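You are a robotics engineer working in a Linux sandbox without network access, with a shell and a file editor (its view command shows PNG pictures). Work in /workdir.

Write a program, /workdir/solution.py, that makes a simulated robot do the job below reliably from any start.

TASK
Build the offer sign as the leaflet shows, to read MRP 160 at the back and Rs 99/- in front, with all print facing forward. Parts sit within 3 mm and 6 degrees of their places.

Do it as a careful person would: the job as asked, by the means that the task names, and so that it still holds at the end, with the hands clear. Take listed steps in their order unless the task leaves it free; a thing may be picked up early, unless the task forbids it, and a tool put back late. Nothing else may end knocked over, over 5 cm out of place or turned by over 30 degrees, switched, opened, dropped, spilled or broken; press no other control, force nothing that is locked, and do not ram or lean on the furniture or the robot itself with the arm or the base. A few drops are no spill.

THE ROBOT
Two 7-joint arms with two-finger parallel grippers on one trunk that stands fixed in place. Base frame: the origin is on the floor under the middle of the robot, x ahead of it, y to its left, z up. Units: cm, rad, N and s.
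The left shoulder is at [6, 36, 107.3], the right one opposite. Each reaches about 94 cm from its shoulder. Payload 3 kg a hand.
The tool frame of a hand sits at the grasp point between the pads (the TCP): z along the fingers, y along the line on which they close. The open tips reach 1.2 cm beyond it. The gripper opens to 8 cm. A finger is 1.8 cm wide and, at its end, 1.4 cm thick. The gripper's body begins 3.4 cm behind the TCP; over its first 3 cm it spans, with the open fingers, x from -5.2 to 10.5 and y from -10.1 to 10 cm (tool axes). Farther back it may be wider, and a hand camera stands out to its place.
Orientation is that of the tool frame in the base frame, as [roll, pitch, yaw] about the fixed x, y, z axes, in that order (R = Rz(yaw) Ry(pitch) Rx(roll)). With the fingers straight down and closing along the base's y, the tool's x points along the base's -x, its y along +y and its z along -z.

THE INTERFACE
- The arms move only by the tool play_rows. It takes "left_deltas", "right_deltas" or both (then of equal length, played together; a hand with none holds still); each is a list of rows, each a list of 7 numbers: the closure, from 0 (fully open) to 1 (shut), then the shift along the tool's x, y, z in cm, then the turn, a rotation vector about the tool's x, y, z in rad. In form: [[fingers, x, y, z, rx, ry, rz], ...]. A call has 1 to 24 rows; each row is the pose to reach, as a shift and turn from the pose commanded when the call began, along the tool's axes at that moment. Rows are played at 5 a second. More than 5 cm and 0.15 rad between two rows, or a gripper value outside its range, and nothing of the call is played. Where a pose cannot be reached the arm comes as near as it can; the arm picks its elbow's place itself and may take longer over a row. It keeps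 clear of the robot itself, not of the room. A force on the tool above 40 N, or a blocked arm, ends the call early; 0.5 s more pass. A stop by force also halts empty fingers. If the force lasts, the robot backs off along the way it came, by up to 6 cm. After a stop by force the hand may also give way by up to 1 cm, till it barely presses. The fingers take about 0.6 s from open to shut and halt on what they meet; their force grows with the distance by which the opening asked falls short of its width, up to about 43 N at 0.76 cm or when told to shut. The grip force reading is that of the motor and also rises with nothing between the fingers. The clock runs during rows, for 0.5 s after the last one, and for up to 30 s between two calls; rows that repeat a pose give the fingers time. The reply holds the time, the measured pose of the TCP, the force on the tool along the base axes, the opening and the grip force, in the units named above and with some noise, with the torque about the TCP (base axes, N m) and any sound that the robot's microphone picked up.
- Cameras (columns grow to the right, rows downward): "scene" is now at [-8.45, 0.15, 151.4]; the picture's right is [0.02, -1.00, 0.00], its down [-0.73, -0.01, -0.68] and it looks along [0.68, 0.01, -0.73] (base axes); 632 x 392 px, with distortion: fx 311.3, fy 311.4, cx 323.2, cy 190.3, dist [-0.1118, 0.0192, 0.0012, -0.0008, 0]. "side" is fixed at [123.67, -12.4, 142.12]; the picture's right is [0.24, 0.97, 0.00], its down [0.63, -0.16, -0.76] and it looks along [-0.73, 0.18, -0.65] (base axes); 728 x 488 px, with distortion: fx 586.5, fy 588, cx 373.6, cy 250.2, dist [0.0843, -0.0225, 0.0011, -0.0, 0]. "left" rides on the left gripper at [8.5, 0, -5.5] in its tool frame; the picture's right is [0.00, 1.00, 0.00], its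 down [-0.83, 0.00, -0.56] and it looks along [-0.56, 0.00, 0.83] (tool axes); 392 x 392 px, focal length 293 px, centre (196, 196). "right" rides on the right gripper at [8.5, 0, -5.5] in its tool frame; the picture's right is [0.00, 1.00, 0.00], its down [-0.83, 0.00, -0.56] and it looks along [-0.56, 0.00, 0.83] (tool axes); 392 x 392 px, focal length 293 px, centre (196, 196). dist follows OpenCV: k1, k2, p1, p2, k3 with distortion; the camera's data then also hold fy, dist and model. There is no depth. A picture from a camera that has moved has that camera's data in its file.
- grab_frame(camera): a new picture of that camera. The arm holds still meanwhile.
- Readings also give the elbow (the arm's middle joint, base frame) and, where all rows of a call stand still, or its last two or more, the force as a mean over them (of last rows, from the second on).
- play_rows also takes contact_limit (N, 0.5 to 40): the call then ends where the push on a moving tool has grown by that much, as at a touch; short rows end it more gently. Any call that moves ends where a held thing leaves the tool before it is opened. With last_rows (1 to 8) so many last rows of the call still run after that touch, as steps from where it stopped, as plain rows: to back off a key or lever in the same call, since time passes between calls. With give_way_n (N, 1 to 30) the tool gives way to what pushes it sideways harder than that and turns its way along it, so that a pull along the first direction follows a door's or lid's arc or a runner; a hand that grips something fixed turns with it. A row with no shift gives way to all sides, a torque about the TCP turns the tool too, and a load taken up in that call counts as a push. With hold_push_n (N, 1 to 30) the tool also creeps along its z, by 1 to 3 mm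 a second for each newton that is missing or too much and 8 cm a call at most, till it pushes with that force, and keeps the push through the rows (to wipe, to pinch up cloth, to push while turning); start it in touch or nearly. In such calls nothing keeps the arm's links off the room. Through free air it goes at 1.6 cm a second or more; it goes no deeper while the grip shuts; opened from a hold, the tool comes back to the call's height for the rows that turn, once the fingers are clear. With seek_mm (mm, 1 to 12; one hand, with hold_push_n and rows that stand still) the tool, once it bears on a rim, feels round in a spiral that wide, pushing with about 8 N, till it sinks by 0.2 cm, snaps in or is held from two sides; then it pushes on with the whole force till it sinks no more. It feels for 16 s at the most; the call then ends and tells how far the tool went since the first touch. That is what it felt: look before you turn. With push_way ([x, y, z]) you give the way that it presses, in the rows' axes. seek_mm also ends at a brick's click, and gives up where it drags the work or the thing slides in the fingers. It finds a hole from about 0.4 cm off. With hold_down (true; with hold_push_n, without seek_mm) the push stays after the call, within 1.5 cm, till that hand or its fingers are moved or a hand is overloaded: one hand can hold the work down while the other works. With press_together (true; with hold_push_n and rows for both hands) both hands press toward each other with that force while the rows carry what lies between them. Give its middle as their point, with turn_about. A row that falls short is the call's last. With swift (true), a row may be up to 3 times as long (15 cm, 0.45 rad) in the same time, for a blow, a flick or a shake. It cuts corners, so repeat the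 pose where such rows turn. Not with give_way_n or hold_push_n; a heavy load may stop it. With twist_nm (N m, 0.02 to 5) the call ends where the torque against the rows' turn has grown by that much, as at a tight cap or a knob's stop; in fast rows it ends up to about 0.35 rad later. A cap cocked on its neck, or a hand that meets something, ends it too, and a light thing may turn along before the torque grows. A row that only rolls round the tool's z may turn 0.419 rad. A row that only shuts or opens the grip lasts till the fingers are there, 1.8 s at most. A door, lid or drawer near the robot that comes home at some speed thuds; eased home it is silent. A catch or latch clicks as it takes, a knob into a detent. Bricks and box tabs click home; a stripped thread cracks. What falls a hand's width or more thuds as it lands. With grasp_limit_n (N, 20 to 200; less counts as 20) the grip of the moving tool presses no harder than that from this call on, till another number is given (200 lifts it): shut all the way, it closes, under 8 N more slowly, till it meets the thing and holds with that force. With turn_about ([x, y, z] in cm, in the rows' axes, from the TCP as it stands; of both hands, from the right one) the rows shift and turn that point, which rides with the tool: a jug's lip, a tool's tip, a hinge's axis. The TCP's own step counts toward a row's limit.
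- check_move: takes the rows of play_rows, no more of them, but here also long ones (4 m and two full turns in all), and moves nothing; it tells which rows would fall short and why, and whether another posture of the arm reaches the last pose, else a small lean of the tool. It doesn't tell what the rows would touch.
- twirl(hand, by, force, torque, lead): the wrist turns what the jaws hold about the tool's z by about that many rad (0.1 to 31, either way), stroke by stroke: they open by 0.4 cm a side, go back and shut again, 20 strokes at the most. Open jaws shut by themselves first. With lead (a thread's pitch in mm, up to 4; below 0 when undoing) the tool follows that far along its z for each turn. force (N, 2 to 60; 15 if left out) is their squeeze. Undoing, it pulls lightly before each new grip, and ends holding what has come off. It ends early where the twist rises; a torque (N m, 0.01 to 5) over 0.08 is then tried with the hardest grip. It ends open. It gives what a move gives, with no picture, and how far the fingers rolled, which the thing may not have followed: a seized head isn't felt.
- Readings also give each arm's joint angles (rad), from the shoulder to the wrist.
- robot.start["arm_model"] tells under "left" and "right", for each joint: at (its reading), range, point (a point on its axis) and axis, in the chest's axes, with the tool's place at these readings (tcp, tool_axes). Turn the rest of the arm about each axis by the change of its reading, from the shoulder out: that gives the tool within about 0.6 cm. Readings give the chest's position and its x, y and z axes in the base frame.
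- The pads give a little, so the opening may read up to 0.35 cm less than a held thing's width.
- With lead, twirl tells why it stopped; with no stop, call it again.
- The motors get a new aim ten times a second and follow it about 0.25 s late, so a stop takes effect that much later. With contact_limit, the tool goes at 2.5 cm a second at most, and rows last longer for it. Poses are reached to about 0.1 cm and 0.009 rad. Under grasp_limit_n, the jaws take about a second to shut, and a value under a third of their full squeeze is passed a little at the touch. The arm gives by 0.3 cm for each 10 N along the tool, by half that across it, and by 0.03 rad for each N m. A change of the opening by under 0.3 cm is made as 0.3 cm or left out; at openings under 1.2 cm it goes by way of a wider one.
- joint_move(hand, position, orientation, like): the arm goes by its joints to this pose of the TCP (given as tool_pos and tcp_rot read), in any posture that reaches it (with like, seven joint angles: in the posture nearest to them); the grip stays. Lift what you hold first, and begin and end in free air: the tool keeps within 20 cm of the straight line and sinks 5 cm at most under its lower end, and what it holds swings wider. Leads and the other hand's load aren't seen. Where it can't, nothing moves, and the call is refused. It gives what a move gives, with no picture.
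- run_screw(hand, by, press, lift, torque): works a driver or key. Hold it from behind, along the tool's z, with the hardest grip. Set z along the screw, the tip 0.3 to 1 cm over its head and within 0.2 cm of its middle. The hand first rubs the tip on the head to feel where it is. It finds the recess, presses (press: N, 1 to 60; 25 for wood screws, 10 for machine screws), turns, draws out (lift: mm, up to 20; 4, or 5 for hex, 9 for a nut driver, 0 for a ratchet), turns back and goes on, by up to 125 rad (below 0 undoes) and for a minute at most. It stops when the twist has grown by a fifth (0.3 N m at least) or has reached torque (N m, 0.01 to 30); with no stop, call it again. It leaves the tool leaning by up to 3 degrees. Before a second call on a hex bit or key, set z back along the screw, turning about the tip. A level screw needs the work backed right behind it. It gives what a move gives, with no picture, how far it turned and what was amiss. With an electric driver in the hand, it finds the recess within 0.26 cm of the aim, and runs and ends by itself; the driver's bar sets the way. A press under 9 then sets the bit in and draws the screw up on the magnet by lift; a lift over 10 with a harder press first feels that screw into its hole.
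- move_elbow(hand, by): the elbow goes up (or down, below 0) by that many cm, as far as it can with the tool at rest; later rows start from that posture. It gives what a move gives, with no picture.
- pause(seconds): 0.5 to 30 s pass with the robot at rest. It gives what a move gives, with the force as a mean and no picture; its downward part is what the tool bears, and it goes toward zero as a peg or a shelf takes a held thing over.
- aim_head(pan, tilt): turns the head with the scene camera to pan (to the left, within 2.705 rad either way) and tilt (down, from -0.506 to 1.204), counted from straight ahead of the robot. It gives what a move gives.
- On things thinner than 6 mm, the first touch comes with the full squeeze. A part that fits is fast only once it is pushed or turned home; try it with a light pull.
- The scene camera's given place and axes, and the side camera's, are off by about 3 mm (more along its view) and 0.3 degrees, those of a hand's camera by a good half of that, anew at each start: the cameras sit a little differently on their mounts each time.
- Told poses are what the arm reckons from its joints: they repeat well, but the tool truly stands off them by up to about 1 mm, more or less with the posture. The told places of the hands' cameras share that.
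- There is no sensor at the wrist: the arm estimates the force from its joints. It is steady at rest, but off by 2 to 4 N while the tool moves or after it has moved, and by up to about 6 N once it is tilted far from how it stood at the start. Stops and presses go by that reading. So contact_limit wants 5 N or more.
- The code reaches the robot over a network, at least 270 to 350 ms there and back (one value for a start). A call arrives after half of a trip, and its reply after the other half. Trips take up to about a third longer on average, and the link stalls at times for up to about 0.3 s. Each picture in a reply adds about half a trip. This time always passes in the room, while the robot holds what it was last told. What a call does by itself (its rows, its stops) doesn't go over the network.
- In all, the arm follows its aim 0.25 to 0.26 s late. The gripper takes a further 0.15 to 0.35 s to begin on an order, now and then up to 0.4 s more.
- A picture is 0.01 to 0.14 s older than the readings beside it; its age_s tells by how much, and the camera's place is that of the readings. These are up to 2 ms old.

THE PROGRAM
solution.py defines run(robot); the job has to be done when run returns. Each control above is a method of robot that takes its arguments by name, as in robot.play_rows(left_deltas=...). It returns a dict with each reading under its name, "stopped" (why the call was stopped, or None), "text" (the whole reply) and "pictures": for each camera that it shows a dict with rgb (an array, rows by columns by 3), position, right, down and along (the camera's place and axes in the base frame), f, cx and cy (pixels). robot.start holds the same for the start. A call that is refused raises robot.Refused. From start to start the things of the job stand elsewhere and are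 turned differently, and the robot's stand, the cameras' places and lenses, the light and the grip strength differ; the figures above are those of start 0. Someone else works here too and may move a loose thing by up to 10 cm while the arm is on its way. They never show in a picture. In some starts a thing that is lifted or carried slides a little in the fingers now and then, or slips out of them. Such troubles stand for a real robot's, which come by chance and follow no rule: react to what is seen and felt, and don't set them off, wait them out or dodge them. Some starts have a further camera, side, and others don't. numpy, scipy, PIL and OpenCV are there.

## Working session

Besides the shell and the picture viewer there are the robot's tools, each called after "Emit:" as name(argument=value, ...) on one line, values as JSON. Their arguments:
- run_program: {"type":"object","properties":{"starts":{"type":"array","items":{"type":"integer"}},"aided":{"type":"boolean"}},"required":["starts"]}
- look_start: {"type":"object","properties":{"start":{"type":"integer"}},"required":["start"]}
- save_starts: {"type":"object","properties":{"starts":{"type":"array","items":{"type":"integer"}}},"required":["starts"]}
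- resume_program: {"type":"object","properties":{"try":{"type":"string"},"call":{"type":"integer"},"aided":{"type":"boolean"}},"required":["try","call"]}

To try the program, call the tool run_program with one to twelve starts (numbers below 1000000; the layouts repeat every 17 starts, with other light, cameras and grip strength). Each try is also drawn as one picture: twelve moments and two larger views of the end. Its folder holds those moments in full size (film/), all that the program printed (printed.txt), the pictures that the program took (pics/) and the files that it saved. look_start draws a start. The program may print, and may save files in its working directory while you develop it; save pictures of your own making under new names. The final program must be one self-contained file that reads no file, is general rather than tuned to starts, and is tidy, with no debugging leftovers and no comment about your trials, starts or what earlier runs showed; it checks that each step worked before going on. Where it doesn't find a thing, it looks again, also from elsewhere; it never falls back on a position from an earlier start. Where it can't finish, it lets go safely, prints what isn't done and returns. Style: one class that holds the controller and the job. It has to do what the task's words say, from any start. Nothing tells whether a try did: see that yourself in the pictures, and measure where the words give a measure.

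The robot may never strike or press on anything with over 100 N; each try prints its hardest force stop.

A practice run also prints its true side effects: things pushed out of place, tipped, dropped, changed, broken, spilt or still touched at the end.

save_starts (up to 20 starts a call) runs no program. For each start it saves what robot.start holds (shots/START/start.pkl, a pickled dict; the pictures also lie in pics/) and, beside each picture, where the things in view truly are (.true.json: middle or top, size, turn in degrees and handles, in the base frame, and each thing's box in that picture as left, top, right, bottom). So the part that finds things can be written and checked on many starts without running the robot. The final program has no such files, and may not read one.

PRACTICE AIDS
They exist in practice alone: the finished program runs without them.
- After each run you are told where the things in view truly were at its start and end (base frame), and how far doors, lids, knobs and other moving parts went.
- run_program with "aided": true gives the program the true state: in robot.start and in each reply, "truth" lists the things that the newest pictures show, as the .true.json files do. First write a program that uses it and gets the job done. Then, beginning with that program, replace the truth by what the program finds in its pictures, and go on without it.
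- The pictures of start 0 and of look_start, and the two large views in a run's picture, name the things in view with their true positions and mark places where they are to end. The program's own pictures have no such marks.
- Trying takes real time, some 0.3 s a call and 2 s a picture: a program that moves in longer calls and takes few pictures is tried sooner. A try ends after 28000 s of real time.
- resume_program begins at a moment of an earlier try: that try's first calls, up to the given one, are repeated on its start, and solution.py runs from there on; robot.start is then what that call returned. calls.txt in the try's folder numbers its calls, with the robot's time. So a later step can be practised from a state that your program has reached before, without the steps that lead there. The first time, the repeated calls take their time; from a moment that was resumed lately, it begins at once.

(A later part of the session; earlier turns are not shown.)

Emit:
run_program(starts=[80,75], aided=true)

```text
start 80: the program ran to its end; ended at 692 s after 397 calls; force stops 0; side effects: none; picture: runs/034_start80/film.png
truly, at the start (base frame, cm): sign base middle [53.7, -7.5, 76.9], turned 103.0 degrees; red word block middle [65.1, -2.2, 76.3], turned 137.0 degrees; white one block middle [53.3, 7.0, 76.3], turned 75.0 degrees; white six block middle [69.4, -10.6, 76.3], turned 163.0 degrees; white zero block middle [31.5, -17.0, 76.3], turned 91.0 degrees; green word block middle [42.8, -0.2, 76.3], turned -78.0 degrees; yellow nine block middle [76.4, -4.7, 76.3], turned -50.0 degrees; yellow nine block middle [32.2, -12.6, 76.3], turned 154.0 degrees; yellow stroke block middle [74.6, -13.8, 76.3], turned 136.0 degrees; sign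 post middle [66.7, 13.3, 79.3], turned -88.0 degrees; sign post middle [71.5, 13.5, 79.3], turned -88.0 degrees; sign header middle [35.7, 10.0, 77.1], turned -109.0 degrees; sign leaflet middle [50.0, 33.4, 87.3], turned -4.0 degrees; post holder middle [69.1, 13.4, 75.5], turned 92.0 degrees; yellow five block middle [67.5, 3.5, 76.3], turned -2.0 degrees; soap middle [87.0, -11.0, 75.3], turned 3.0 degrees
truly, at the end (base frame, cm): sign base middle [53.7, -7.5, 76.9], turned 103.0 degrees; red word block middle [54.7, -14.0, 80.9], turned 103.0 degrees; white one block middle [53.7, -9.7, 80.9], turned 103.0 degrees; white six block middle [52.7, -5.5, 80.9], turned 103.0 degrees; white zero block middle [51.7, -1.2, 80.9], turned 103.0 degrees; green word block middle [58.4, -13.1, 77.4], turned 103.0 degrees; yellow nine block middle [76.4, -4.7, 76.3], turned -50.0 degrees; yellow nine block middle [32.2, -12.6, 76.3], turned 154.0 degrees; yellow stroke block middle [74.6, -13.8, 76.3], turned 136.0 degrees; sign post middle [66.7, 13.3, 79.3], turned -88.0 degrees; sign post middle [71.5, 13.5, 79.3], turned -88.0 degrees; sign header middle [35.7, 10.0, 77.1], turned -109.0 degrees; sign leaflet middle [50.0, 33.4, 87.3], turned -4.0 degrees
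Setback: the part slipped out of the fingers.
Setback: no way to take hold of the green block Rs.
Setback: no way to take hold of the green block Rs.
Setback: no way to take hold of the green block Rs.
Setback: no way to take hold of the green block Rs.
Setback: no way to take hold of the green block Rs.
Setback: no way to take hold of the green block Rs.
Not in place: green block Rs, yellow block 9, yellow block 9, yellow block /-, post, post, header.

start 75: the program ran to its end; ended at 727 s after 403 calls; force stops 0; side effects: none; picture: runs/034_start75/film.png
truly, at the start (base frame, cm): sign base middle [62.2, 2.6, 76.9], turned -1.0 degrees; red word block middle [46.8, -9.1, 76.3], turned 45.0 degrees; white one block middle [45.9, 1.9, 76.3], turned -57.0 degrees; white six block middle [82.6, 3.2, 76.3], turned 95.0 degrees; white zero block middle [42.5, 7.7, 76.3], turned 17.0 degrees; green word block middle [56.6, -16.0, 76.3], turned 128.0 degrees; yellow nine block middle [68.4, -6.9, 76.3], turned 164.0 degrees; yellow nine block middle [66.8, -15.6, 76.3], turned -77.0 degrees; yellow stroke block middle [58.0, -10.2, 76.3], turned 5.0 degrees; sign post middle [76.1, 11.4, 79.3], turned -101.0 degrees; sign post middle [80.9, 10.4, 79.3], turned -101.0 degrees; sign header middle [48.7, 15.4, 77.1], turned 8.0 degrees; sign leaflet middle [67.3, 30.6, 87.3], turned 0.0 degrees; post holder middle [78.5, 10.9, 75.5], turned 79.0 degrees; white eight block middle [48.2, -3.5, 76.3], turned -4.0 degrees; yellow five block middle [77.5, 3.5, 76.3], turned -2.0 degrees
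truly, at the end (base frame, cm): sign base middle [62.1, 2.6, 76.9], turned -1.0 degrees; red word block middle [55.5, 3.2, 80.9], turned 0.0 degrees; white one block middle [59.9, 3.1, 80.9], turned -1.0 degrees; white six block middle [64.3, 3.0, 80.9], turned -1.0 degrees; white zero block middle [68.6, 2.9, 80.9], turned -1.0 degrees; green word block middle [55.4, -1.4, 77.1], turned -3.0 degrees; yellow nine block middle [64.2, -1.5, 77.1], turned -1.0 degrees; yellow nine block middle [59.8, -1.5, 77.1], turned -1.0 degrees; yellow stroke block middle [68.6, -1.6, 77.1], turned -1.0 degrees; sign post middle [55.1, 7.0, 81.5], turned -166.0 degrees; sign post middle [69.1, 6.8, 81.5], turned 178.0 degrees; sign header middle [62.1, 6.9, 87.6], turned -1.0 degrees; sign leaflet middle [67.3, 30.6, 87.3], turned 0.0 degrees
The sign is built.
```

```bash
cd /workdir && wc -l src/*.py && cat src/e_job.py
```

```text
   115 src/a_geom.py
   121 src/b_shapes.py
   576 src/c_vision.py
   212 src/d_arm.py
   530 src/e_job.py
   243 src/f_plan.py
   280 src/g_hand.py
   131 src/z_dev.py
  2208 total


# The job

# The sign's back and front row from left to right, and where each hand waits.
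LINES = ((("MRP", "red"), ("1", "white"), ("6", "white"), ("0", "white")),
         (("Rs", "green"), ("9", "yellow"), ("9", "yellow"), ("/-", "yellow")))
PARKS = {"left": pointing((61, 35, 124), np.pi / 2), "right": pointing((34, -40, 112), np.pi)}
# Places of a hand's camera that together cover the work area from all sides: x, y, z and azimuth in degrees.
VIEWS = {"right": ((28, -6, 110, 0), (52, -10, 110, 0), (74, -22, 110, 90), (84, -8, 110, 180), (56, -14, 110, 180),
                   (38, -24, 110, 90)),
         "left": ((40, 20, 112, -90), (58, 14, 112, 180), (88, 14, 112, 180), (76, 24, 112, -90), (62, 12, 112, 0))}
# How far left the arms may go, since a wall stands there.
LEFT_LIMIT = span((-50, 49, 0), (150, 80, 200))
# How the places to look from are shifted from one look round to the next.
OFFSETS = ((0, 0, 0), (-2, 2, -3), (2, -2, -3), (-2, -2, 2), (2, 2, -5))
# The hand's height over its work, the opening of fingers that push, and a height above all loose things.
HOVER, SHUT, CLEAR = 6.0, 0.3, 11.0


def leaflet_steps():
    """The places on the base in the leaflet's order, each with the depth to which its part goes in."""
    steps = [("block", colour, label, (x, y, top + 1.1), 1.2)
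             for (y, top), line in zip(ROWS, LINES) for x, (label, colour) in zip(COLUMNS, line)]
    steps += [("post", "grey", "post", (x, HOLE_Y, 4.65), 3.0) for x in HOLES_X]
    steps += [("header", "green", "BLEACH", (0, HOLE_Y, 10.7), 1.8)]
    return [slot_of(*step) for step in steps]


def slot_of(kind, colour, label, place, depth, owner=None):
    """A place for a part on its owner, the base or the holder."""
    return SimpleNamespace(kind=kind, colour=colour, label=label, pose=frame(place), depth=depth, owner=owner,
                           part=None)


def holes_of(holder):
    return [slot_of("post", "grey", "post", (0, y, 3.85), 2.4, holder) for y in (-2.4, 2.4)] if holder else []


def home_of(slot):
    return slot.owner.pose @ slot.pose


def name_of(item):
    return f"{item.colour} block {item.label or ''}".strip() if item.kind == "block" else item.kind


def by_cost(moves):
    return sorted(moves, key=lambda move: move.cost)


def cheapest(moves):
    return min(filter(None, moves), key=lambda move: move.cost, default=None)


def over_goal(move):
    """Where a part is brought before it is lowered."""
    return shifted(move.goal, ((move.slot.depth if move.slot else 0.0) + 2.2) * UP)


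def lean_cost(poses):
    return (np.arccos(np.clip(-poses[..., 2, 2], -1, 1)) / 0.35) ** 2


class SignBuilder:
    """Finds the parts with the hands' cameras and builds the sign. Any setback raises RuntimeError."""

    def __init__(self, robot):
        self.robot, self.state = robot, robot.start
        self.models = {hand: self.arm_model(hand) for hand in HANDS}
        self.mounts = {hand: np.eye(4) for hand in HANDS}
        self.mismatches = {hand: [] for hand in HANDS}
        self.closure = {hand: 0.0 for hand in HANDS}
        self.aims = {hand: self.tool(hand) for hand in HANDS}
        self.hand, self.held, self.moves = None, None, 0
        self.table = self.base = self.leaflet = self.holder = self.overview = None
        self.inside = self.bare = self.ceiling = None
        self.parts, self.slots, self.failed, self.stands, self.shifted = [], leaflet_steps(), [], {}, set()
        self.stock = Counter((slot.kind, slot.colour, slot.label) for slot in self.slots)

    # Readings and the model of the arms

    def arm_model(self, hand):
        data = self.state["arm_model"][hand]
        axes = Rotation.from_matrix(np.array(data["tool_axes"]).T).as_rotvec()
        return SimpleNamespace(chest=np.array(self.state["chest position"]), points=np.array(data["point"]),
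                               axes=unit(np.array(data["axis"])), at=np.array(data["at"]),
                               limits=np.array(data["range"]), tool=frame(data["tcp"], axes))

    def tool(self, hand):
        turn = Rotation.from_euler("xyz", self.state[hand + "_tcp_rot"]).as_rotvec()
        return frame(self.state[hand + "_tool_pos"], turn)

    def opening(self, hand):
        return self.state[hand + "_opening"]

    def things(self):
        return [item for item in (self.base, self.leaflet, self.holder) if item] + self.parts

    def boxes_but(self, *left_out):
        return boxes_of(item for item in self.things() if not any(item is other for other in left_out))

    def room(self, hand):
        """What is in a hand's way besides the things: the table, the wall and the parked arm."""
        other = HANDS[1 - HANDS.index(hand)]
        model = self.models[other]
        if not hasattr(model, "parked"):
            links = link_points(model, postures(model, PARKS[other][None])[0])[0]
            model.parked = ([(PARKS[other] @ pose, half + 1.5) for pose, half in HAND_BOXES + finger_boxes(8.0)]
                            + [(frame(link), np.full(3, LINK_RADIUS + 1.5)) for link in links])
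        return [LEFT_LIMIT, *model.parked] + ([self.table_box()] if self.table else [])

    def table_box(self):
        return span((10, -80, self.table - 20), (150, 80, self.table))

    def reach_cost(self, hand, poses, fixed, margin):
        """Strain of the arm at each pose; infinite where it cannot get there with its links clear."""
        joints, strain = postures(self.models[hand], poses, margin)
        links = link_points(self.models[hand], joints)
        clear = point_gaps(links, fixed).min((1, 2)) > LINK_RADIUS + 3 * margin
        swing = links[:, 0, 1] + 18 * np.abs(np.sin(joints[:, 1]))
        return joints, np.where(clear, strain + 0.3 * np.maximum(swing - 43, 0), np.inf)

    def pose_cost(self, hand, poses, opening, boxes, least, rise=HOVER):
        """Cost of standing at each pose after coming straight down; infinite where the hand has no room."""
        fixed = boxes + self.room(hand)
        gaps = np.minimum(swept_gaps(poses, finger_boxes(opening), fixed), swept_gaps(poses, HAND_BOXES, fixed) - 0.1)
        costs, roomy = np.full(len(poses), np.inf), gaps > least
        if roomy.any():
            above = poses[roomy]
            above[:, 2, 3] += rise
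            strain = self.reach_cost(hand, np.concatenate([poses[roomy], above]), fixed, 0.18)[1]
            costs[roomy] = strain.reshape(2, -1).max(0) + 2 * np.maximum(0.8 - gaps[roomy], 0)
        return costs

    # Moving

    def play(self, hand, poses, **options):
        """Go through the poses; returns whether the arm was stopped on the way."""
        while poses:
            origin, rows = inverse(self.aims[hand]), []
            for pose in poses[:24]:
                turn = turn_of(origin @ pose)
                if rows and length(turn) > 2.0:
                    break
                rows.append([self.closure[hand], *(origin @ pose)[:3, 3].tolist(), *turn.tolist()])
            aim, poses = poses[len(rows) - 1], poses[len(rows):]
            self.state = self.robot.play_rows(**{hand + "_deltas": rows}, **options)
            trace("play", hand, len(rows), options, self.state)
            here, stopped = self.tool(hand), self.state["stopped"]
            self.aims[hand] = blend(aim, here, 0.25) if not stopped and is_near(aim, here, 0.25, 0.02) else here
            if self.held and ("left the tool" in str(stopped) or self.opening(hand) < self.held.width - 0.9):
                self.held = None
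                self.shifted |= set(self.stands)
                raise RuntimeError("the part slipped out of the fingers")
            if stopped:
                return True
        return False

    def follow(self, hand, poses, **options):
        """Go through the poses in free air."""
        if self.play(hand, poses, **options):
            raise RuntimeError(f"the {hand} arm was stopped: {self.state['stopped']}")
        if not is_near(self.tool(hand), poses[-1], 1.0, 0.06):
            raise RuntimeError(f"the {hand} arm fell short of its aim")

    def line(self, hand, goal, step=3.0, **options):
        self.follow(hand, straight(self.aims[hand], goal, step), **options)

    def rise(self, hand, height, step=1.0):
        if height > 0:
            self.line(hand, shifted(self.aims[hand], height * UP), step)

    def touch(self, hand, goal, step, force):
        """Go towards the goal till the hand meets something; returns how far above the goal it ended."""
        self.play(hand, straight(self.aims[hand], goal, step), contact_limit=force)
        return self.tool(hand)[2, 3] - goal[2, 3]

    def set_opening(self, hand, opening):
        self.closure[hand] = float(np.clip(1 - opening / 8, 0, 1))
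        self.play(hand, [self.aims[hand]] * 3)

    def narrow(self, hand, opening):
        """Close the fingers slowly, so that they shove a part along and do not flick it."""
        steps = np.arange(self.opening(hand) - 0.35, opening, -0.35).tolist()
        rows = [[1 - step / 8, 0, 0, 0, 0, 0, 0] for step in steps]
        if rows:
            self.state = self.robot.play_rows(**{hand + "_deltas": rows})

    def routes(self, start, goal, step, floor):
        """Ways to the goal as (straight up, across, straight down), the low and short ones above the floor first."""
        change = (lean_and_yaw(goal)[1] - lean_and_yaw(start)[1] + np.pi) % (2 * np.pi) - np.pi
        heights = min(start[2, 3], goal[2, 3]) + np.array([0, 2, 4, 6, 9, 12, 16, 21, 27])
        for detour, height in itertools.product((False, True), sorted(heights, key=lambda height: height < floor)):
            first, last = (shifted(pose, max(height - pose[2, 3], 0) * UP) for pose in (start, goal))
            for turn in (change, change - np.sign(change) * 2 * np.pi):
                across = sweep(first, last, turn, step)
                if detour:
                    middle = pointing((55, 0, across[len(across) // 2][2, 3]), lean_and_yaw(first)[1] + turn / 2)
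                    across = sweep(first, middle, turn / 2, step) + sweep(middle, last, turn / 2, step)
                yield [straight(start, first, step), across, straight(last, goal, step)]

    def route(self, hand, start, goal, opening, held=None):
        """The first way to the goal that the arm can take with room to spare, or None."""
        moving, fixed = HAND_BOXES + finger_boxes(opening), self.boxes_but(held and held.part) + self.room(hand)
        if held:
            sagged = shifted(held.pose, -0.8 * start[2, :3])
            moving = moving + boxes_of(altered(held.part, pose=pose) for pose in (held.pose, sagged))
        ends = swept_gaps(np.array([start, goal]), moving, fixed)
        step, floor = (3.0, 0.0) if held else (4.5, (self.table or 0.0) + CLEAR)
        for up, across, down in self.routes(start, goal, step, floor):
            level = [up[-1], *across]
            level += [blend(one, two, share) for one, two in zip(level, across) for share in (1 / 3, 2 / 3)]
            if (swept_gaps(np.array(level), moving, fixed).min() < (1.1 if held else 1.5)
                    or swept_gaps(np.array(up), moving, fixed).min() < min(ends[0] - 0.15, 0.3)
                    or swept_gaps(np.array(down), moving, fixed).min() < min(ends[1] - 0.15, 0.3)):
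                continue
            poses = up + across + down
            joints, strain = self.reach_cost(hand, np.array([start, *poses]), fixed, 0.0)
            if np.isfinite(strain[len(up) + 2:]).all() and np.abs(np.diff(joints, axis=0)).max() < 0.7:
                steps = zip(poses, [start] + poses)
                return [pose for pose, before in steps if not is_near(pose, before, 1e-6, 1e-6)] or [goal]
        return None

    def way_to(self, hand, goal, opening):
        """The route of a hand from where it stands, or will stand once it is its turn."""
        start = self.aims[hand] if hand == self.hand else PARKS[hand]
        return self.route(hand, start, goal, max(opening, self.opening(hand)), self.held)

    def travel(self, hand, goal, opening=None):
        """Bring a hand to a pose, clear of everything and with the other arm parked; it comes down with care."""
        if self.hand not in (None, hand):
            self.travel(self.hand, PARKS[self.hand])
        self.hand = hand
        self.unwind(hand)
        poses = self.way_to(hand, goal, opening or 0.0)
        if poses is None:
            raise RuntimeError(f"no clear way for the {hand} arm")
        if opening:
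            self.closure[hand] = float(1 - opening / 8)
        descent = [pose for pose, before in zip(poses[1:], poses) if length((pose - before)[:2, 3]) < 1e-6
                   and pose[2, 3] < min(before[2, 3], (self.table or 0.0) + CLEAR)]
        poses = poses[:len(poses) - len(descent)]
        for stretch in np.array_split(np.array(poses), len(poses) // 11 + 1):
            self.raise_elbow(hand)
            self.follow(hand, list(stretch))
        if descent:
            self.follow(hand, descent, contact_limit=10)

    def raise_elbow(self, hand):
        """The elbow drifts sideways as the hand turns; bring it back up, where the plans assume it."""
        joints = self.state[hand + "_joint angles"]
        if abs(joints[2] * np.sin(joints[1])) > 0.2:
            self.state = self.robot.move_elbow(hand=hand, by=10)
            trace("play", hand, 0, "elbow", self.state)

    def unwind(self, hand):
        """Bring an empty arm that has wound itself into another posture back to the one that the plans assume."""
        joints, model, here = np.array(self.state[hand + "_joint angles"]), self.models[hand], self.tool(hand)
        if self.held or np.abs(joints - postures(model, here[None])[0]).max() < 1.2:
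            return
        self.rise(hand, (self.table or 80) + 32 - here[2, 3], 4.5)
        goal = shifted(PARKS[hand], self.tool(hand)[:3, 3] - PARKS[hand][:3, 3])
        self.state = self.robot.joint_move(hand=hand, position=goal[:3, 3].tolist(),
                                           orientation=Rotation.from_matrix(goal[:3, :3]).as_euler("xyz").tolist(),
                                           like=postures(model, goal[None])[0][0].tolist())
        self.aims[hand] = self.tool(hand)
        trace("joint_move", hand, 0, {}, self.state)

    def park_both(self):
        for hand in HANDS:
            self.rise(hand, 112 - self.tool(hand)[2, 3], 4.5)
            here = self.aims[hand]
            turn = (lean_and_yaw(PARKS[hand])[1] - lean_and_yaw(here)[1] + np.pi) % (2 * np.pi) - np.pi
            self.follow(hand, sweep(here, PARKS[hand], turn, 4.5))

    # Looking

    def look(self, camera):
        """A new picture. That of a hand also holds the tool's pose, in the same frame as the arm's readings."""
        reply = self.robot.grab_frame(camera=camera)
        picture = picture_of(reply["pictures"][camera], camera)
        if camera not in HANDS:
            return keep(picture, reply, self)
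        self.mismatches[camera].append(carry(self.tool(camera), CAMERA_PLACE) - picture.pose[:3, 3])
        pose = shifted(picture.pose, np.mean(self.mismatches[camera], 0))
        tool = pose @ inverse(CAMERA_MOUNT)
        fingers = [(tool @ box, half) for box, half in finger_boxes(self.opening(camera))]
        return keep(altered(without(picture, fingers, 0.1), pose=pose @ self.mounts[camera], tool=tool, fingers=fingers), reply, self)

    def look_around(self, offset):
        """Pictures of the work area from all sides, from places shifted by the offset."""
        pictures = []
        for hand in sorted(VIEWS, key=lambda side: side != (self.hand or "right")):
            for *eye, azimuth in VIEWS[hand]:
                goal = viewing(np.add(eye, offset), np.radians(azimuth), np.radians(65))
                if self.view_from(hand, goal):
                    pictures.append(self.look(hand))
        return pictures

    def view_from(self, hand, goal, opening=8.0):
        """Go to a place to look from, if there is a way to it."""
        if self.way_to(hand, goal, opening) is None:
            return False
        self.travel(hand, goal, opening)
        return True

    def survey(self, offset):
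        """Look at the work area from all sides: check what is known, and search for what is missing."""
        if self.overview is None:
            self.park_both()
            self.state = self.robot.aim_head(pan=0.12, tilt=0.85)
            self.overview = self.look("scene")
        pictures = self.look_around(offset)
        if self.ceiling is None:
            self.find_all(pictures)
        else:
            self.locate_base(pictures)
            self.map_table(pictures)
            self.check_parts(pictures)
            self.find_missing(pictures)
        for part in self.parts:
            for picture in pictures:
                self.read(part, picture)
        self.read_closely()
        self.take_stock()
        trace("survey", self)

    def find_all(self, pictures):
        """Find the table and all that stands on it, and fit the cameras' mounts to that."""
        self.table, self.parts = table_height(pictures), []
        self.base = self.leaflet = self.holder = None
        self.locate_base(pictures)
        self.refine_cameras([self.base], pictures)
        self.map_table(pictures)
        allowed = beside_wood(self.bare)
        for kind, colour in sorted(LABELS, key=lambda sort: sort[0] != "header"):
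            self.parts += find_parts(pictures, kind, colour, STANDING, [self.table], allowed, self.things())
        self.locate_holder(pictures)
        self.parts += find_in(pictures, "post", "grey", holes_of(self.holder), self.things())
        fixed = [item for item in self.things() if item is not self.leaflet]
        self.refine_cameras(fixed, pictures, self.feel_table())
        self.ceiling = fall_map(self.inside, self.bare, fixed)

    def map_table(self, pictures):
        pictures, others = pictures + [self.overview], self.boxes_but(self.leaflet)
        self.inside, self.bare = table_maps(pictures, self.table)
        self.leaflet = find_leaflet(pictures, self.table, self.inside, self.bare, others, self.leaflet)
        if not self.leaflet:
            raise RuntimeError("the leaflet is not to be seen")

    def feel_table(self):
        """How far the table lies above where it seems, by a light touch: sight alone leaves a few mm open."""
        hand, boxes = self.hand, self.boxes_but()
        goals = [pointing((*goal[:2, 3], self.table + 0.4), yaw_of(goal))
                 for goal in self.free_goals(thing("block", self.base.pose), np.eye(4), boxes)]
        if not goals:
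            return None
        costs = self.pose_cost(hand, np.array([shifted(goal, 2.0 * UP) for goal in goals]), 2.0, boxes, 1.0)
        for index in np.argsort(costs, kind="stable")[:40:8]:
            goal = goals[index]
            if (np.isfinite(costs[index]) and swept_gaps(goal[None], HAND_BOXES, boxes)[0] > 0.3
                    and self.view_from(hand, shifted(goal, CLEAR * UP), 2.0)):
                self.pose_in(self.look(hand), self.base)
                self.line(hand, shifted(goal, 2.0 * UP), contact_limit=8)
                rise = self.touch(hand, goal, 0.15, 7) - 0.8
                met = self.state["stopped"]
                trace("felt", rise, str(met)[:20], self.state[hand + "_wrist_force"])
                self.rise(hand, HOVER, 3.0)
                return rise if met and abs(rise) < 0.75 else None
        return None

    def refine_cameras(self, things, pictures, rise=None):
        corrections, rise = calibrate(things, pictures, rise)
        self.mounts = {hand: self.mounts[hand] @ corrections[hand] for hand in HANDS}
        self.table += rise

    def move_base(self, pose):
        """Note where the base stands now, and with it all that sits in it."""
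        self.base.pose = upright(*pose[:2, 3], self.table + 2.9, yaw_of(pose))
        for slot in self.slots:
            slot.owner = self.base
            if slot.part:
                slot.part.pose = home_of(slot)

    def locate_base(self, pictures):
        base = find_base(pictures, self.table, boxes_of(slot.part for slot in self.slots if slot.part), self.base)
        if base is None:
            raise RuntimeError("the base is not to be seen")
        self.table = self.table if self.base else base.pose[2, 3] - 2.9
        self.base = base
        self.move_base(base.pose)

    def locate_holder(self, pictures):
        if self.holder and self.stays(self.holder, pictures):
            return
        others = [item for item in self.things() if item is not self.holder]
        tops = find_parts(pictures, "post", "grey", STANDING, [self.table + 0.6], self.bare > 0, others)
        self.holder = find_holder(pictures, tops[:4], self.table, boxes_of(others)) or self.holder

    def stays(self, item, pictures):
        """Whether the pictures show a thing about where it was; if so, its pose is fitted to them."""
        seen, others = altered(item), self.boxes_but(item)
        quality = align(seen, pictures, others, leeway(item))
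        trace("confirm", seen, quality, item.pose)
        if not is_there(seen, quality, pictures, others):
            return False
        item.pose = seen.pose
        return True

    def pose_in(self, picture, item, place=(0.0, 0.0, 0.0)):
        """The pose of the base or the holder, as the picture shows it around a place on it; it must not have moved."""
        seen, boxes = altered(item), self.boxes_but(item, self.held and self.held.part)
        if self.held:
            boxes += boxes_of([altered(self.held.part, pose=picture.tool @ self.held.pose)])
        shown, pivot = in_sight(seen, [picture], boxes), frame(carry(seen.pose, np.multiply(place, (1, 1, 0))))
        if shown < 20:
            return seen.pose
        quality = align(seen, [picture], boxes, (0.12, 0.12, 0.04, 0.001, 0.001, 0.008), pivot)
        trace("base", seen, quality, item.pose)
        if quality < (0.52 if shown > 45 else 0.4):
            raise RuntimeError(f"the {item.kind} is not where it should be")
        return seen.pose

    def check_parts(self, pictures):
        """Forget the parts that are no longer where they were."""
        kept = [part for part in self.loose() if self.stays(part, pictures)]
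        for slot in self.slots[::-1]:
            bears_header = slot.kind == "post" and self.slots[-1].part
            if slot.part and not bears_header and not self.sits(slot, slot.part, pictures, self.base.pose):
                slot.part = None
        self.parts = kept + [slot.part for slot in self.slots if slot.part]
        self.locate_holder(pictures)

    def find_missing(self, pictures):
        """Search for the parts that are not accounted for, wherever they may have been put or come to rest."""
        missing = self.stock - Counter((part.kind, part.colour, part.label) for part in self.parts)
        floors = [self.table + 2.9 + top for top in (-2.9, *(top for _, top in ROWS))]
        ceiling = np.maximum(self.ceiling, fall_map(self.inside, 0 * self.bare, [self.base]))
        for (kind, colour), count in Counter(sort[:2] for sort in sorted(missing.elements(), key=str)[::-1]).items():
            places = [slot for slot in self.slots + holes_of(self.holder) if slot.kind == kind and not slot.part]
            for find, *where in ((find_in, places), (find_flat, floors, ceiling), (find_tumbled, floors, ceiling)):
                found = find(pictures, kind, colour, *where, self.things())[:count] if count else []
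                self.parts, count = self.parts + found, count - len(found)

    def take_stock(self):
        """Note which parts there are, which are in their places and where the others stand."""
        self.stock |= Counter((part.kind, part.colour, part.label) for part in self.parts if part.label)
        for part in self.loose():
            for slot in self.slots:
                if not slot.part and part.label == slot.label and is_near(part.pose, home_of(slot), 0.35, 0.08):
                    slot.part = part
        for item in self.spares():
            if item.pose[2, 2] > 0.99 and name_of(item) not in self.shifted:
                self.stands[name_of(item)] = item.pose
        if not all(slot.part for slot in self.slots if slot.kind == "post"):
            self.slots[-1].part = None

    def read(self, part, picture):
        """Add what a picture shows of a part's print. Once that is sure, name the part and turn its frame to it."""
        if part.label:
            return
        fits, clarity = print_evidence(part, picture, self.boxes_but(part))
        worth = np.minimum(clarity / 6, 1)[:, None] ** 2
        part.evidence = part.evidence + worth * (-np.log(1 - np.clip(fits, 0, 0.97) ** 2) - 0.3)
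        second, best = np.sort(part.evidence.ravel())[-2:]
        if best > (0.7 if part.kind == "block" else 0.25) and best - second > 0.25:
            turn, index = np.unravel_index(part.evidence.argmax(), part.evidence.shape)
            part.pose, part.label = part.pose @ HALF_TURNS[turn], LABELS[part.kind, part.colour][index]

    def loose(self):
        return [part for part in self.parts if not any(slot.part is part for slot in self.slots)]

    def spares(self):
        """The movable things that are no part of the sign."""
        return [item for item in (self.holder, *self.parts) if item and self.is_spare(item)]

    def read_closely(self):
        """Look at unread parts from nearby."""
        eyes = []
        for _ in range(24):
            unread = [part for part in self.parts if not part.label and sum(owner is part for owner, _ in eyes) < 4]
            views = [(*view, part) for part in unread
                     for view in self.reading_views(part, [eye for owner, eye in eyes if owner is part])]
            for _, hand, goal, part in sorted(views, key=lambda view: -view[0])[:12]:
                if self.view_from(hand, goal):
                    break
            else:
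                return
            eyes.append((part, carry(goal, CAMERA_PLACE)))
            picture = self.look(hand)
            self.pose_in(picture, self.base)
            for other in unread:
                seen = altered(other)
                if align(seen, [picture], self.boxes_but(other), leeway(other)) > 0.5:
                    other.pose = seen.pose
                    self.read(other, picture)

    def reading_views(self, part, used):
        """Good places to see the face that may bear the print, as (merit, hand, tool pose)."""
        half, others, views = part.shape.half, self.boxes_but(part), []
        for turn, index in ((HALF_TURNS[0], [0, 2]), (HALF_TURNS[3], [1, 3])):
            pose, hope = part.pose @ turn, np.clip(part.evidence[index].max(), -0.6, 0.1)
            face = carry(pose, [(x * half[0], -half[1], z * half[2]) for x in (-0.6, 0.6) for z in (-0.35, 0.2, 0.75)])
            for azimuth, rise, distance in itertools.product(round_turn(20),
                                                             np.radians((35, 45, 55, 65, 75)), (14, 18, 23)):
                way = np.array([-np.cos(azimuth) * np.cos(rise), -np.sin(azimuth) * np.cos(rise), np.sin(rise)])
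                eye, frontal = face.mean(0) + distance * way, -way @ pose[:3, 1]
                if frontal < 0.25 or any(length(eye - other) < 6 for other in used):
                    continue
                shown = 1 - hidden(eye, face, others, 0.2).mean()
                merit = min(293 * frontal / distance, 10) * shown ** 3 * np.exp(4 * hope) - distance / 100
                views += [(merit, viewing(eye, azimuth, rise + tip)) for tip in (0.2, -0.1) if merit > 1]
        result = []
        for hand in HANDS if views else ():
            costs = self.pose_cost(hand, np.array([pose for _, pose in views]), 8.0, self.boxes_but(), 1.6)
            ranked = [(merit - cost - 3 * (hand != self.hand) - 0.03 * apart(pose, self.tool(hand))[0], hand, pose)
                      for (merit, pose), cost in zip(views, costs) if np.isfinite(cost)]
            result += sorted(ranked, key=lambda view: -view[0])[:3]
        return result

    def sits(self, slot, part, pictures, owner):
        """Whether the pictures show the part home in its place, given the pose of the thing that has the place."""
        home, others = owner @ slot.pose, self.boxes_but(part)
        seen, turn = altered(part, pose=home), 0.001 if part.kind == "post" else 0.015
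        quality = align(seen, pictures, others, (0.08, 0.08, 0.4, 0.015, 0.015, turn))
        trace("sits", seen, quality, home)
        found = is_there(seen, quality, pictures, others) if len(pictures) > 2 else quality > 0.45
        return found and is_near(seen.pose, home, 0.35, 0.08)
```

```bash
cd /workdir && cat src/f_plan.py
```

```text
    # Planning

    def holds(self, part, boxes, skews=SQUARE):
        """The grasps that have room, cheapest first."""
        grasps, own, result = grasps_of(part, skews), boxes_of([part]), []
        for room in {grasp.room for grasp in grasps}:
            some = [grasp for grasp in grasps if grasp.room == room]
            poses = part.pose @ np.array([grasp.approach for grasp in some])
            swung = poses @ np.linalg.inv([grasp.grasp for grasp in some])
            fits = ((swept_gaps(poses, HAND_BOXES, own) > 0.3)
                    & (swept_gaps(poses, finger_boxes(room + 1.0), own) > 0.1)
                    & (swept_gaps(swung, part.shape.boxes, boxes) > min(gap_between(own, boxes), 0) - 0.2))
            some, poses = list(itertools.compress(some, fits)), poses[fits]
            for hand in HANDS if some else ():
                costs = self.pose_cost(hand, poses, room + 0.5, boxes, 0.1) + 0.4 * (hand != self.hand)
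                failures = sum(length((poses - pose)[:, :3].reshape(-1, 12)) < 0.8
                               for other, pose in self.failed if other == hand)
                costs += np.where(failures < 3, 2.0 * failures, np.inf)
                result += [altered(grasp, part=part, hand=hand, slot=None, cost=grasp.cost + cost)
                           for grasp, cost in zip(some, costs) if np.isfinite(cost)]
        return by_cost(result)

    def pair(self, holds, goals, boxes, least, count, shorts=(0.0,)):
        """Moves that set a held part down at one of the goals, or short of it, cheapest first."""
        moves = []
        for hand, width in {(hold.hand, hold.width) for hold in holds} if goals else ():
            some = [hold for hold in holds if (hold.hand, hold.width) == (hand, width)]
            poses = goals[0] @ np.array([hold.grasp for hold in some])
            costs = np.array([hold.cost for hold in some]) + lean_cost(poses)
            costs += 10 * np.maximum(poses[:, 2, :3] @ CAMERA_AXIS + 0.4, 0)
            gaps = swept_gaps(poses, HAND_BOXES + finger_boxes(width), [self.table_box()]) + max(shorts)
            costs[(gaps < 0.3) | (np.abs(poses[:, 2, 1]) > 0.4)] = np.inf
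            options = [(some[index], costs[index] + short, goal, short) for index in np.argsort(costs)[:count]
                       if np.isfinite(costs[index]) for goal in goals for short in shorts]
            if not options:
                continue
            poses = np.array([shifted(goal, short * UP) @ hold.grasp for hold, _, goal, short in options])
            extra = self.pose_cost(hand, poses, width + 0.45, boxes, least)
            moves += [altered(hold, cost=cost + more, goal=goal)
                      for (hold, cost, goal, _), more in zip(options, extra) if np.isfinite(more)]
        return by_cost(moves)

    def seatings(self, holds, slot, boxes):
        """Moves of a part straight into its place, cheapest first."""
        home = home_of(slot)
        if slot.kind == "post":
            goals = [home @ frame(turn=yaw * UP) for yaw in round_turn(15)]
            moves = [move for turn in HALF_TURNS[:2]
                     for move in self.pair(holds, [goal @ turn for goal in goals], boxes, 0.1, 12, (0.0, 1.2))]
        else:
            moves = self.pair(holds, [home], boxes, 0.0, 40, (0.0, 0.3, 0.6) if slot.kind == "block" else (0.0,))
        return by_cost(altered(move, slot=slot) for move in moves)

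    def workable(self, move):
        """Whether the arm finds its way to the part, and with the part to the goal."""
        start = self.aims[move.hand] if self.held else move.part.pose @ move.approach
        if not self.held and not self.way_to(move.hand, shifted(start, HOVER * UP), move.room + 0.5):
            return False
        held = SimpleNamespace(part=move.part, pose=inverse(move.grasp))
        return bool(self.route(move.hand, start, over_goal(move) @ move.grasp, move.width, held))

    def first_workable(self, moves):
        return next(filter(self.workable, moves[:4] + moves[4::len(moves) // 8 + 1]), None)

    def free_goals(self, part, rest, boxes):
        """Poses in this attitude on the bare table with room all round, near the part and the base.

        Poses in which the part has already been found to be of no use are left out."""
        half = np.abs(rest[:3, :3]) @ part.shape.half
        spots = grid(np.arange(30, 85, 3.0), np.arange(-24, 34, 3.0), [self.table + half[2]])
        spots = spots[(map_value(self.bare, spots) > 2.5) & (map_value(self.inside, spots) > 4.0)]
        room = np.minimum(point_gaps(spots, boxes).min(1), map_value(self.inside, spots))
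        costs = (0.03 * length(spots - part.pose[:3, 3]) + 0.03 * length(spots - self.base.pose[:3, 3])
                 + 0.5 * np.maximum(7 - room, 0))
        footprint, goals = grid((-1, -0.5, 0, 0.5, 1), (-1, 1), [0]) * half, []
        for spot in spots[np.argsort(costs)]:
            poses = np.array([upright(*spot, yaw) for yaw in yaw_of(self.base.pose) + round_turn(30)])
            gaps = swept_gaps(poses @ rest, part.shape.boxes, boxes, 3.0)
            goals += [pose @ rest for pose, gap in zip(poses, gaps)
                      if gap > 2.8 and map_value(self.bare, carry(pose, footprint)).min() > 1.2
                      and not any(is_near(pose @ rest, other, 4.0, 0.3) for other in part.left)]
            if len(goals) > 300:
                break
        return goals

    def set_downs(self, holds, rests, boxes, later=()):
        """Moves to free spots on the table in one of these attitudes, cheapest first."""
        moves = []
        for rest in rests if holds else ():
            goals = self.free_goals(holds[0].part, rest, boxes + list(later))
            low = np.abs(rest[2, :3]) @ holds[0].part.shape.half < 2
            moves += self.pair(holds, goals, boxes, 0.3, 8, (0.0, 0.5) if low else (0.0,))
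        return by_cost(moves)

    def staging(self, holds, rests, later, onward):
        """A move to a free spot among the later boxes from which one of the onward moves can be made, or None."""
        best, tried = None, []
        for move in self.set_downs(holds, rests, self.boxes_but(holds[0].part), later) if holds else ():
            if len(tried) >= 24 or (best and move.cost + 1.0 > best.cost):
                break
            if sum(apart(move.goal, goal)[1] < 0.1 for goal in tried) >= 2 or any(goal is move.goal for goal in tried):
                continue
            tried.append(move.goal)
            for second in onward(self.holds(altered(move.part, pose=move.goal), later), later)[:1]:
                whole = altered(move, cost=move.cost + second.cost + 2)
                if cheapest([best, whole]) is whole and self.workable(whole):
                    best = whole
        return best

    def best_move(self, holds, slot):
        """The best move with one of these grasps of a part: into its place, or to a spot on the way there."""
        if not holds:
            return None
        boxes = self.boxes_but(holds[0].part)
        direct = self.first_workable(self.seatings(holds, slot, boxes))
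        if slot.kind == "post" or direct and direct.cost < 9:
            return direct
        staged = self.staging(holds, STANDING, boxes, lambda some, later: self.seatings(some, slot, later))
        return cheapest([direct, staged])

    def uprights(self, holds, boxes):
        """Moves that leave a part upright: a post in the holder, any other on the table."""
        if not holds or holds[0].part.kind != "post":
            return self.set_downs(holds, STANDING, boxes)
        holes = [hole for hole in holes_of(self.holder) if point_gaps(home_of(hole)[:3, 3], boxes).min() > 0.5]
        return by_cost(move for hole in holes for move in self.seatings(holds, hole, boxes))

    def perches(self, holds, boxes):
        """Moves that stand a lying block on the back of the base, where a leaning hand has more room."""
        lying = [hold for hold in holds if hold.part.kind == "block" and abs(hold.part.pose[2, 2]) < 0.5]
        goals = [self.base.pose @ upright(x, 3.7, 5.2, yaw) for x in (-3, 0, 3) for yaw in round_turn(30)]
        return self.pair(lying, goals, boxes, 0.3, 8)

    def aside(self, holds):
        """A move that sets a part down in the open: upright, or else so that the next move gets it nearer to that."""
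        if not holds:
            return None
        part = holds[0].part
        boxes = self.boxes_but(part)
        lying, inverted = (LYING[:2], []) if part.kind == "post" else (LYING, RESTS[-1:])
        for onward in (self.uprights, self.perches):
            move = (self.first_workable(onward(holds, boxes))
                    or cheapest(self.staging(holds, [rest], boxes, onward) for rest in lying))
            if move:
                return move
        return (self.first_workable(self.set_downs(holds, lying, boxes))
                or self.staging(holds, inverted, boxes, lambda some, later: self.set_downs(some, lying, later))
                or self.first_workable(self.set_downs(holds, inverted, boxes)))

    def slides(self, part):
        """Moves that slide a lying part along with the finger tips, cheapest first."""
        boxes, moves = self.boxes_but(part), []
        least = min(gap_between(boxes_of([part]), boxes), 0.0) - 0.25
        for (poses, way, bearing), hand in itertools.product(slides_of(part), HANDS):
            costs = self.pose_cost(hand, poses, SHUT, boxes, 0.1)
            for distance in np.arange(1.5, 20, 1.5):
                goal = shifted(part.pose, distance * way)
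                costs = np.maximum(costs, self.pose_cost(hand, frame(distance * way) @ poses, SHUT, boxes, 0.1))
                best, corners = np.argmin(costs + lean_cost(poses)), carry(goal, CORNERS * part.shape.half)
                if (np.isinf(costs[best]) or swept_gaps(goal[None], part.shape.boxes, boxes)[0] < least
                        or map_value(self.inside, corners).min() < 3 or not map_value(self.ceiling, corners).all()):
                    break
                moves.append(SimpleNamespace(part=part, hand=hand, approach=inverse(part.pose) @ poses[best],
                                             grasp=None, bearing=bearing, goal=goal, slot=None,
                                             cost=costs[best] + lean_cost(poses[best]) + 0.3 * distance))
        return by_cost(moves)

    def sliding_out(self, part):
        """A slide that brings a shut-in part to where it can be taken with room to spare, or None."""
        roomy = [(pose, half + (0.5, 0.5, 0.0)) for pose, half in self.boxes_but(part)]
        moves = self.slides(part) if np.abs(part.pose[2, :3]).max() > 0.995 else []
        for skews, move in itertools.product((SQUARE, SKEWED), moves[::len(moves) // 30 + 1]):
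            holds = self.holds(altered(part, pose=move.goal), roomy, skews)
            if (len(holds) > 3 and self.way_to(move.hand, shifted(part.pose @ move.approach, HOVER * UP), SHUT)
                    and any(self.way_to(hold.hand, shifted(move.goal @ hold.approach, HOVER * UP), hold.room + 0.5)
                            for hold in holds[:4])):
                return move
        return None

    def making_room(self, part):
        """A move that takes a neighbour out of a shut-in part's way, the sign's own parts first; or None."""
        own, around = boxes_of([part]), [(part.pose, part.shape.half + 9.0)]
        near = [other for other in self.loose() if other is not part and other.kind != "post"]
        if self.holder and gap_between(boxes_of([self.holder]), boxes_of(self.parts)) > -0.3:
            near.append(self.holder)
        for other in sorted(near, key=lambda other: gap_between(boxes_of([other]), own) + 10 * self.is_spare(other)):
            if gap_between(boxes_of([other]), own) < (5 if self.is_spare(other) else 8):
                boxes = self.boxes_but(other)
                move = self.first_workable(self.set_downs(self.holds(other, boxes), STANDING, boxes, around))
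                if move:
                    return move
        return None

    def is_spare(self, item):
        return not any(slot.label == item.label for slot in self.slots)

    def next_move(self, slot):
        """The next move towards filling this place; parts that lie on the base go first."""
        strays = [part for part in self.loose() if part.pose[2, 3] > self.table + 2.6
                  and gap_between(boxes_of([part]), boxes_of([self.base])) < 0.3]
        parts = (strays or [part for part in self.loose() if part.label == slot.label]
                 or [part for part in self.loose() if not part.label and part.colour == slot.colour])
        if not parts:
            raise RuntimeError(f"the {name_of(slot)} is not to be seen")
        for skews in (SQUARE, SKEWED):
            holds = [self.holds(part, self.boxes_but(part), skews) for part in parts]
            move = (cheapest(self.best_move(some, slot) for some, part in zip(holds, parts) if part.label == slot.label)
                    or cheapest(self.aside(some) for some, part in zip(holds, parts) if not self.stands_free(part)))
            if move:
                return move
        move = cheapest(map(self.sliding_out, parts)) or cheapest(map(self.making_room, parts))
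        if move is None:
            raise RuntimeError(f"no way to take hold of the {name_of(parts[0])}")
        return move

    def stands_free(self, part):
        """Whether a part is read and stands upright where it was laid out, so that setting it aside gains nothing."""
        return bool(part.label) and part.pose[2, 2] > 0.99 and part.pose[2, 3] < self.table + part.shape.half[2] + 1

    def boxes_at(self, slot, part):
        """What will stand around when this part's turn comes."""
        things, gone = [], [part]
        for earlier in self.slots[:[other is slot for other in self.slots].index(True)]:
            fitting = [other for other in self.loose() if other.label == earlier.label
                       and not any(other is one for one in gone)]
            if not earlier.part:
                gone += fitting[:1]
                things.append(thing(earlier.kind, home_of(earlier)))
        return self.boxes_but(*gone) + boxes_of(things)

    def early_move(self):
        """A move for a part that the growing sign would shut in, or None."""
        for slot in [slot for slot in self.slots if not slot.part and slot.kind != "post"][1:]:
            for part in [part for part in self.loose() if part.label == slot.label and self.stands_free(part)]:
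                later = self.boxes_at(slot, part)
                holds = self.holds(part, later)
                if not holds or holds[0].cost > 7:
                    move = self.staging(self.holds(part, self.boxes_but(part)), STANDING, later,
                                        lambda some, boxes: self.seatings(some, slot, boxes))
                    if move and (not holds or move.cost < holds[0].cost + 6):
                        return move
        return None
```

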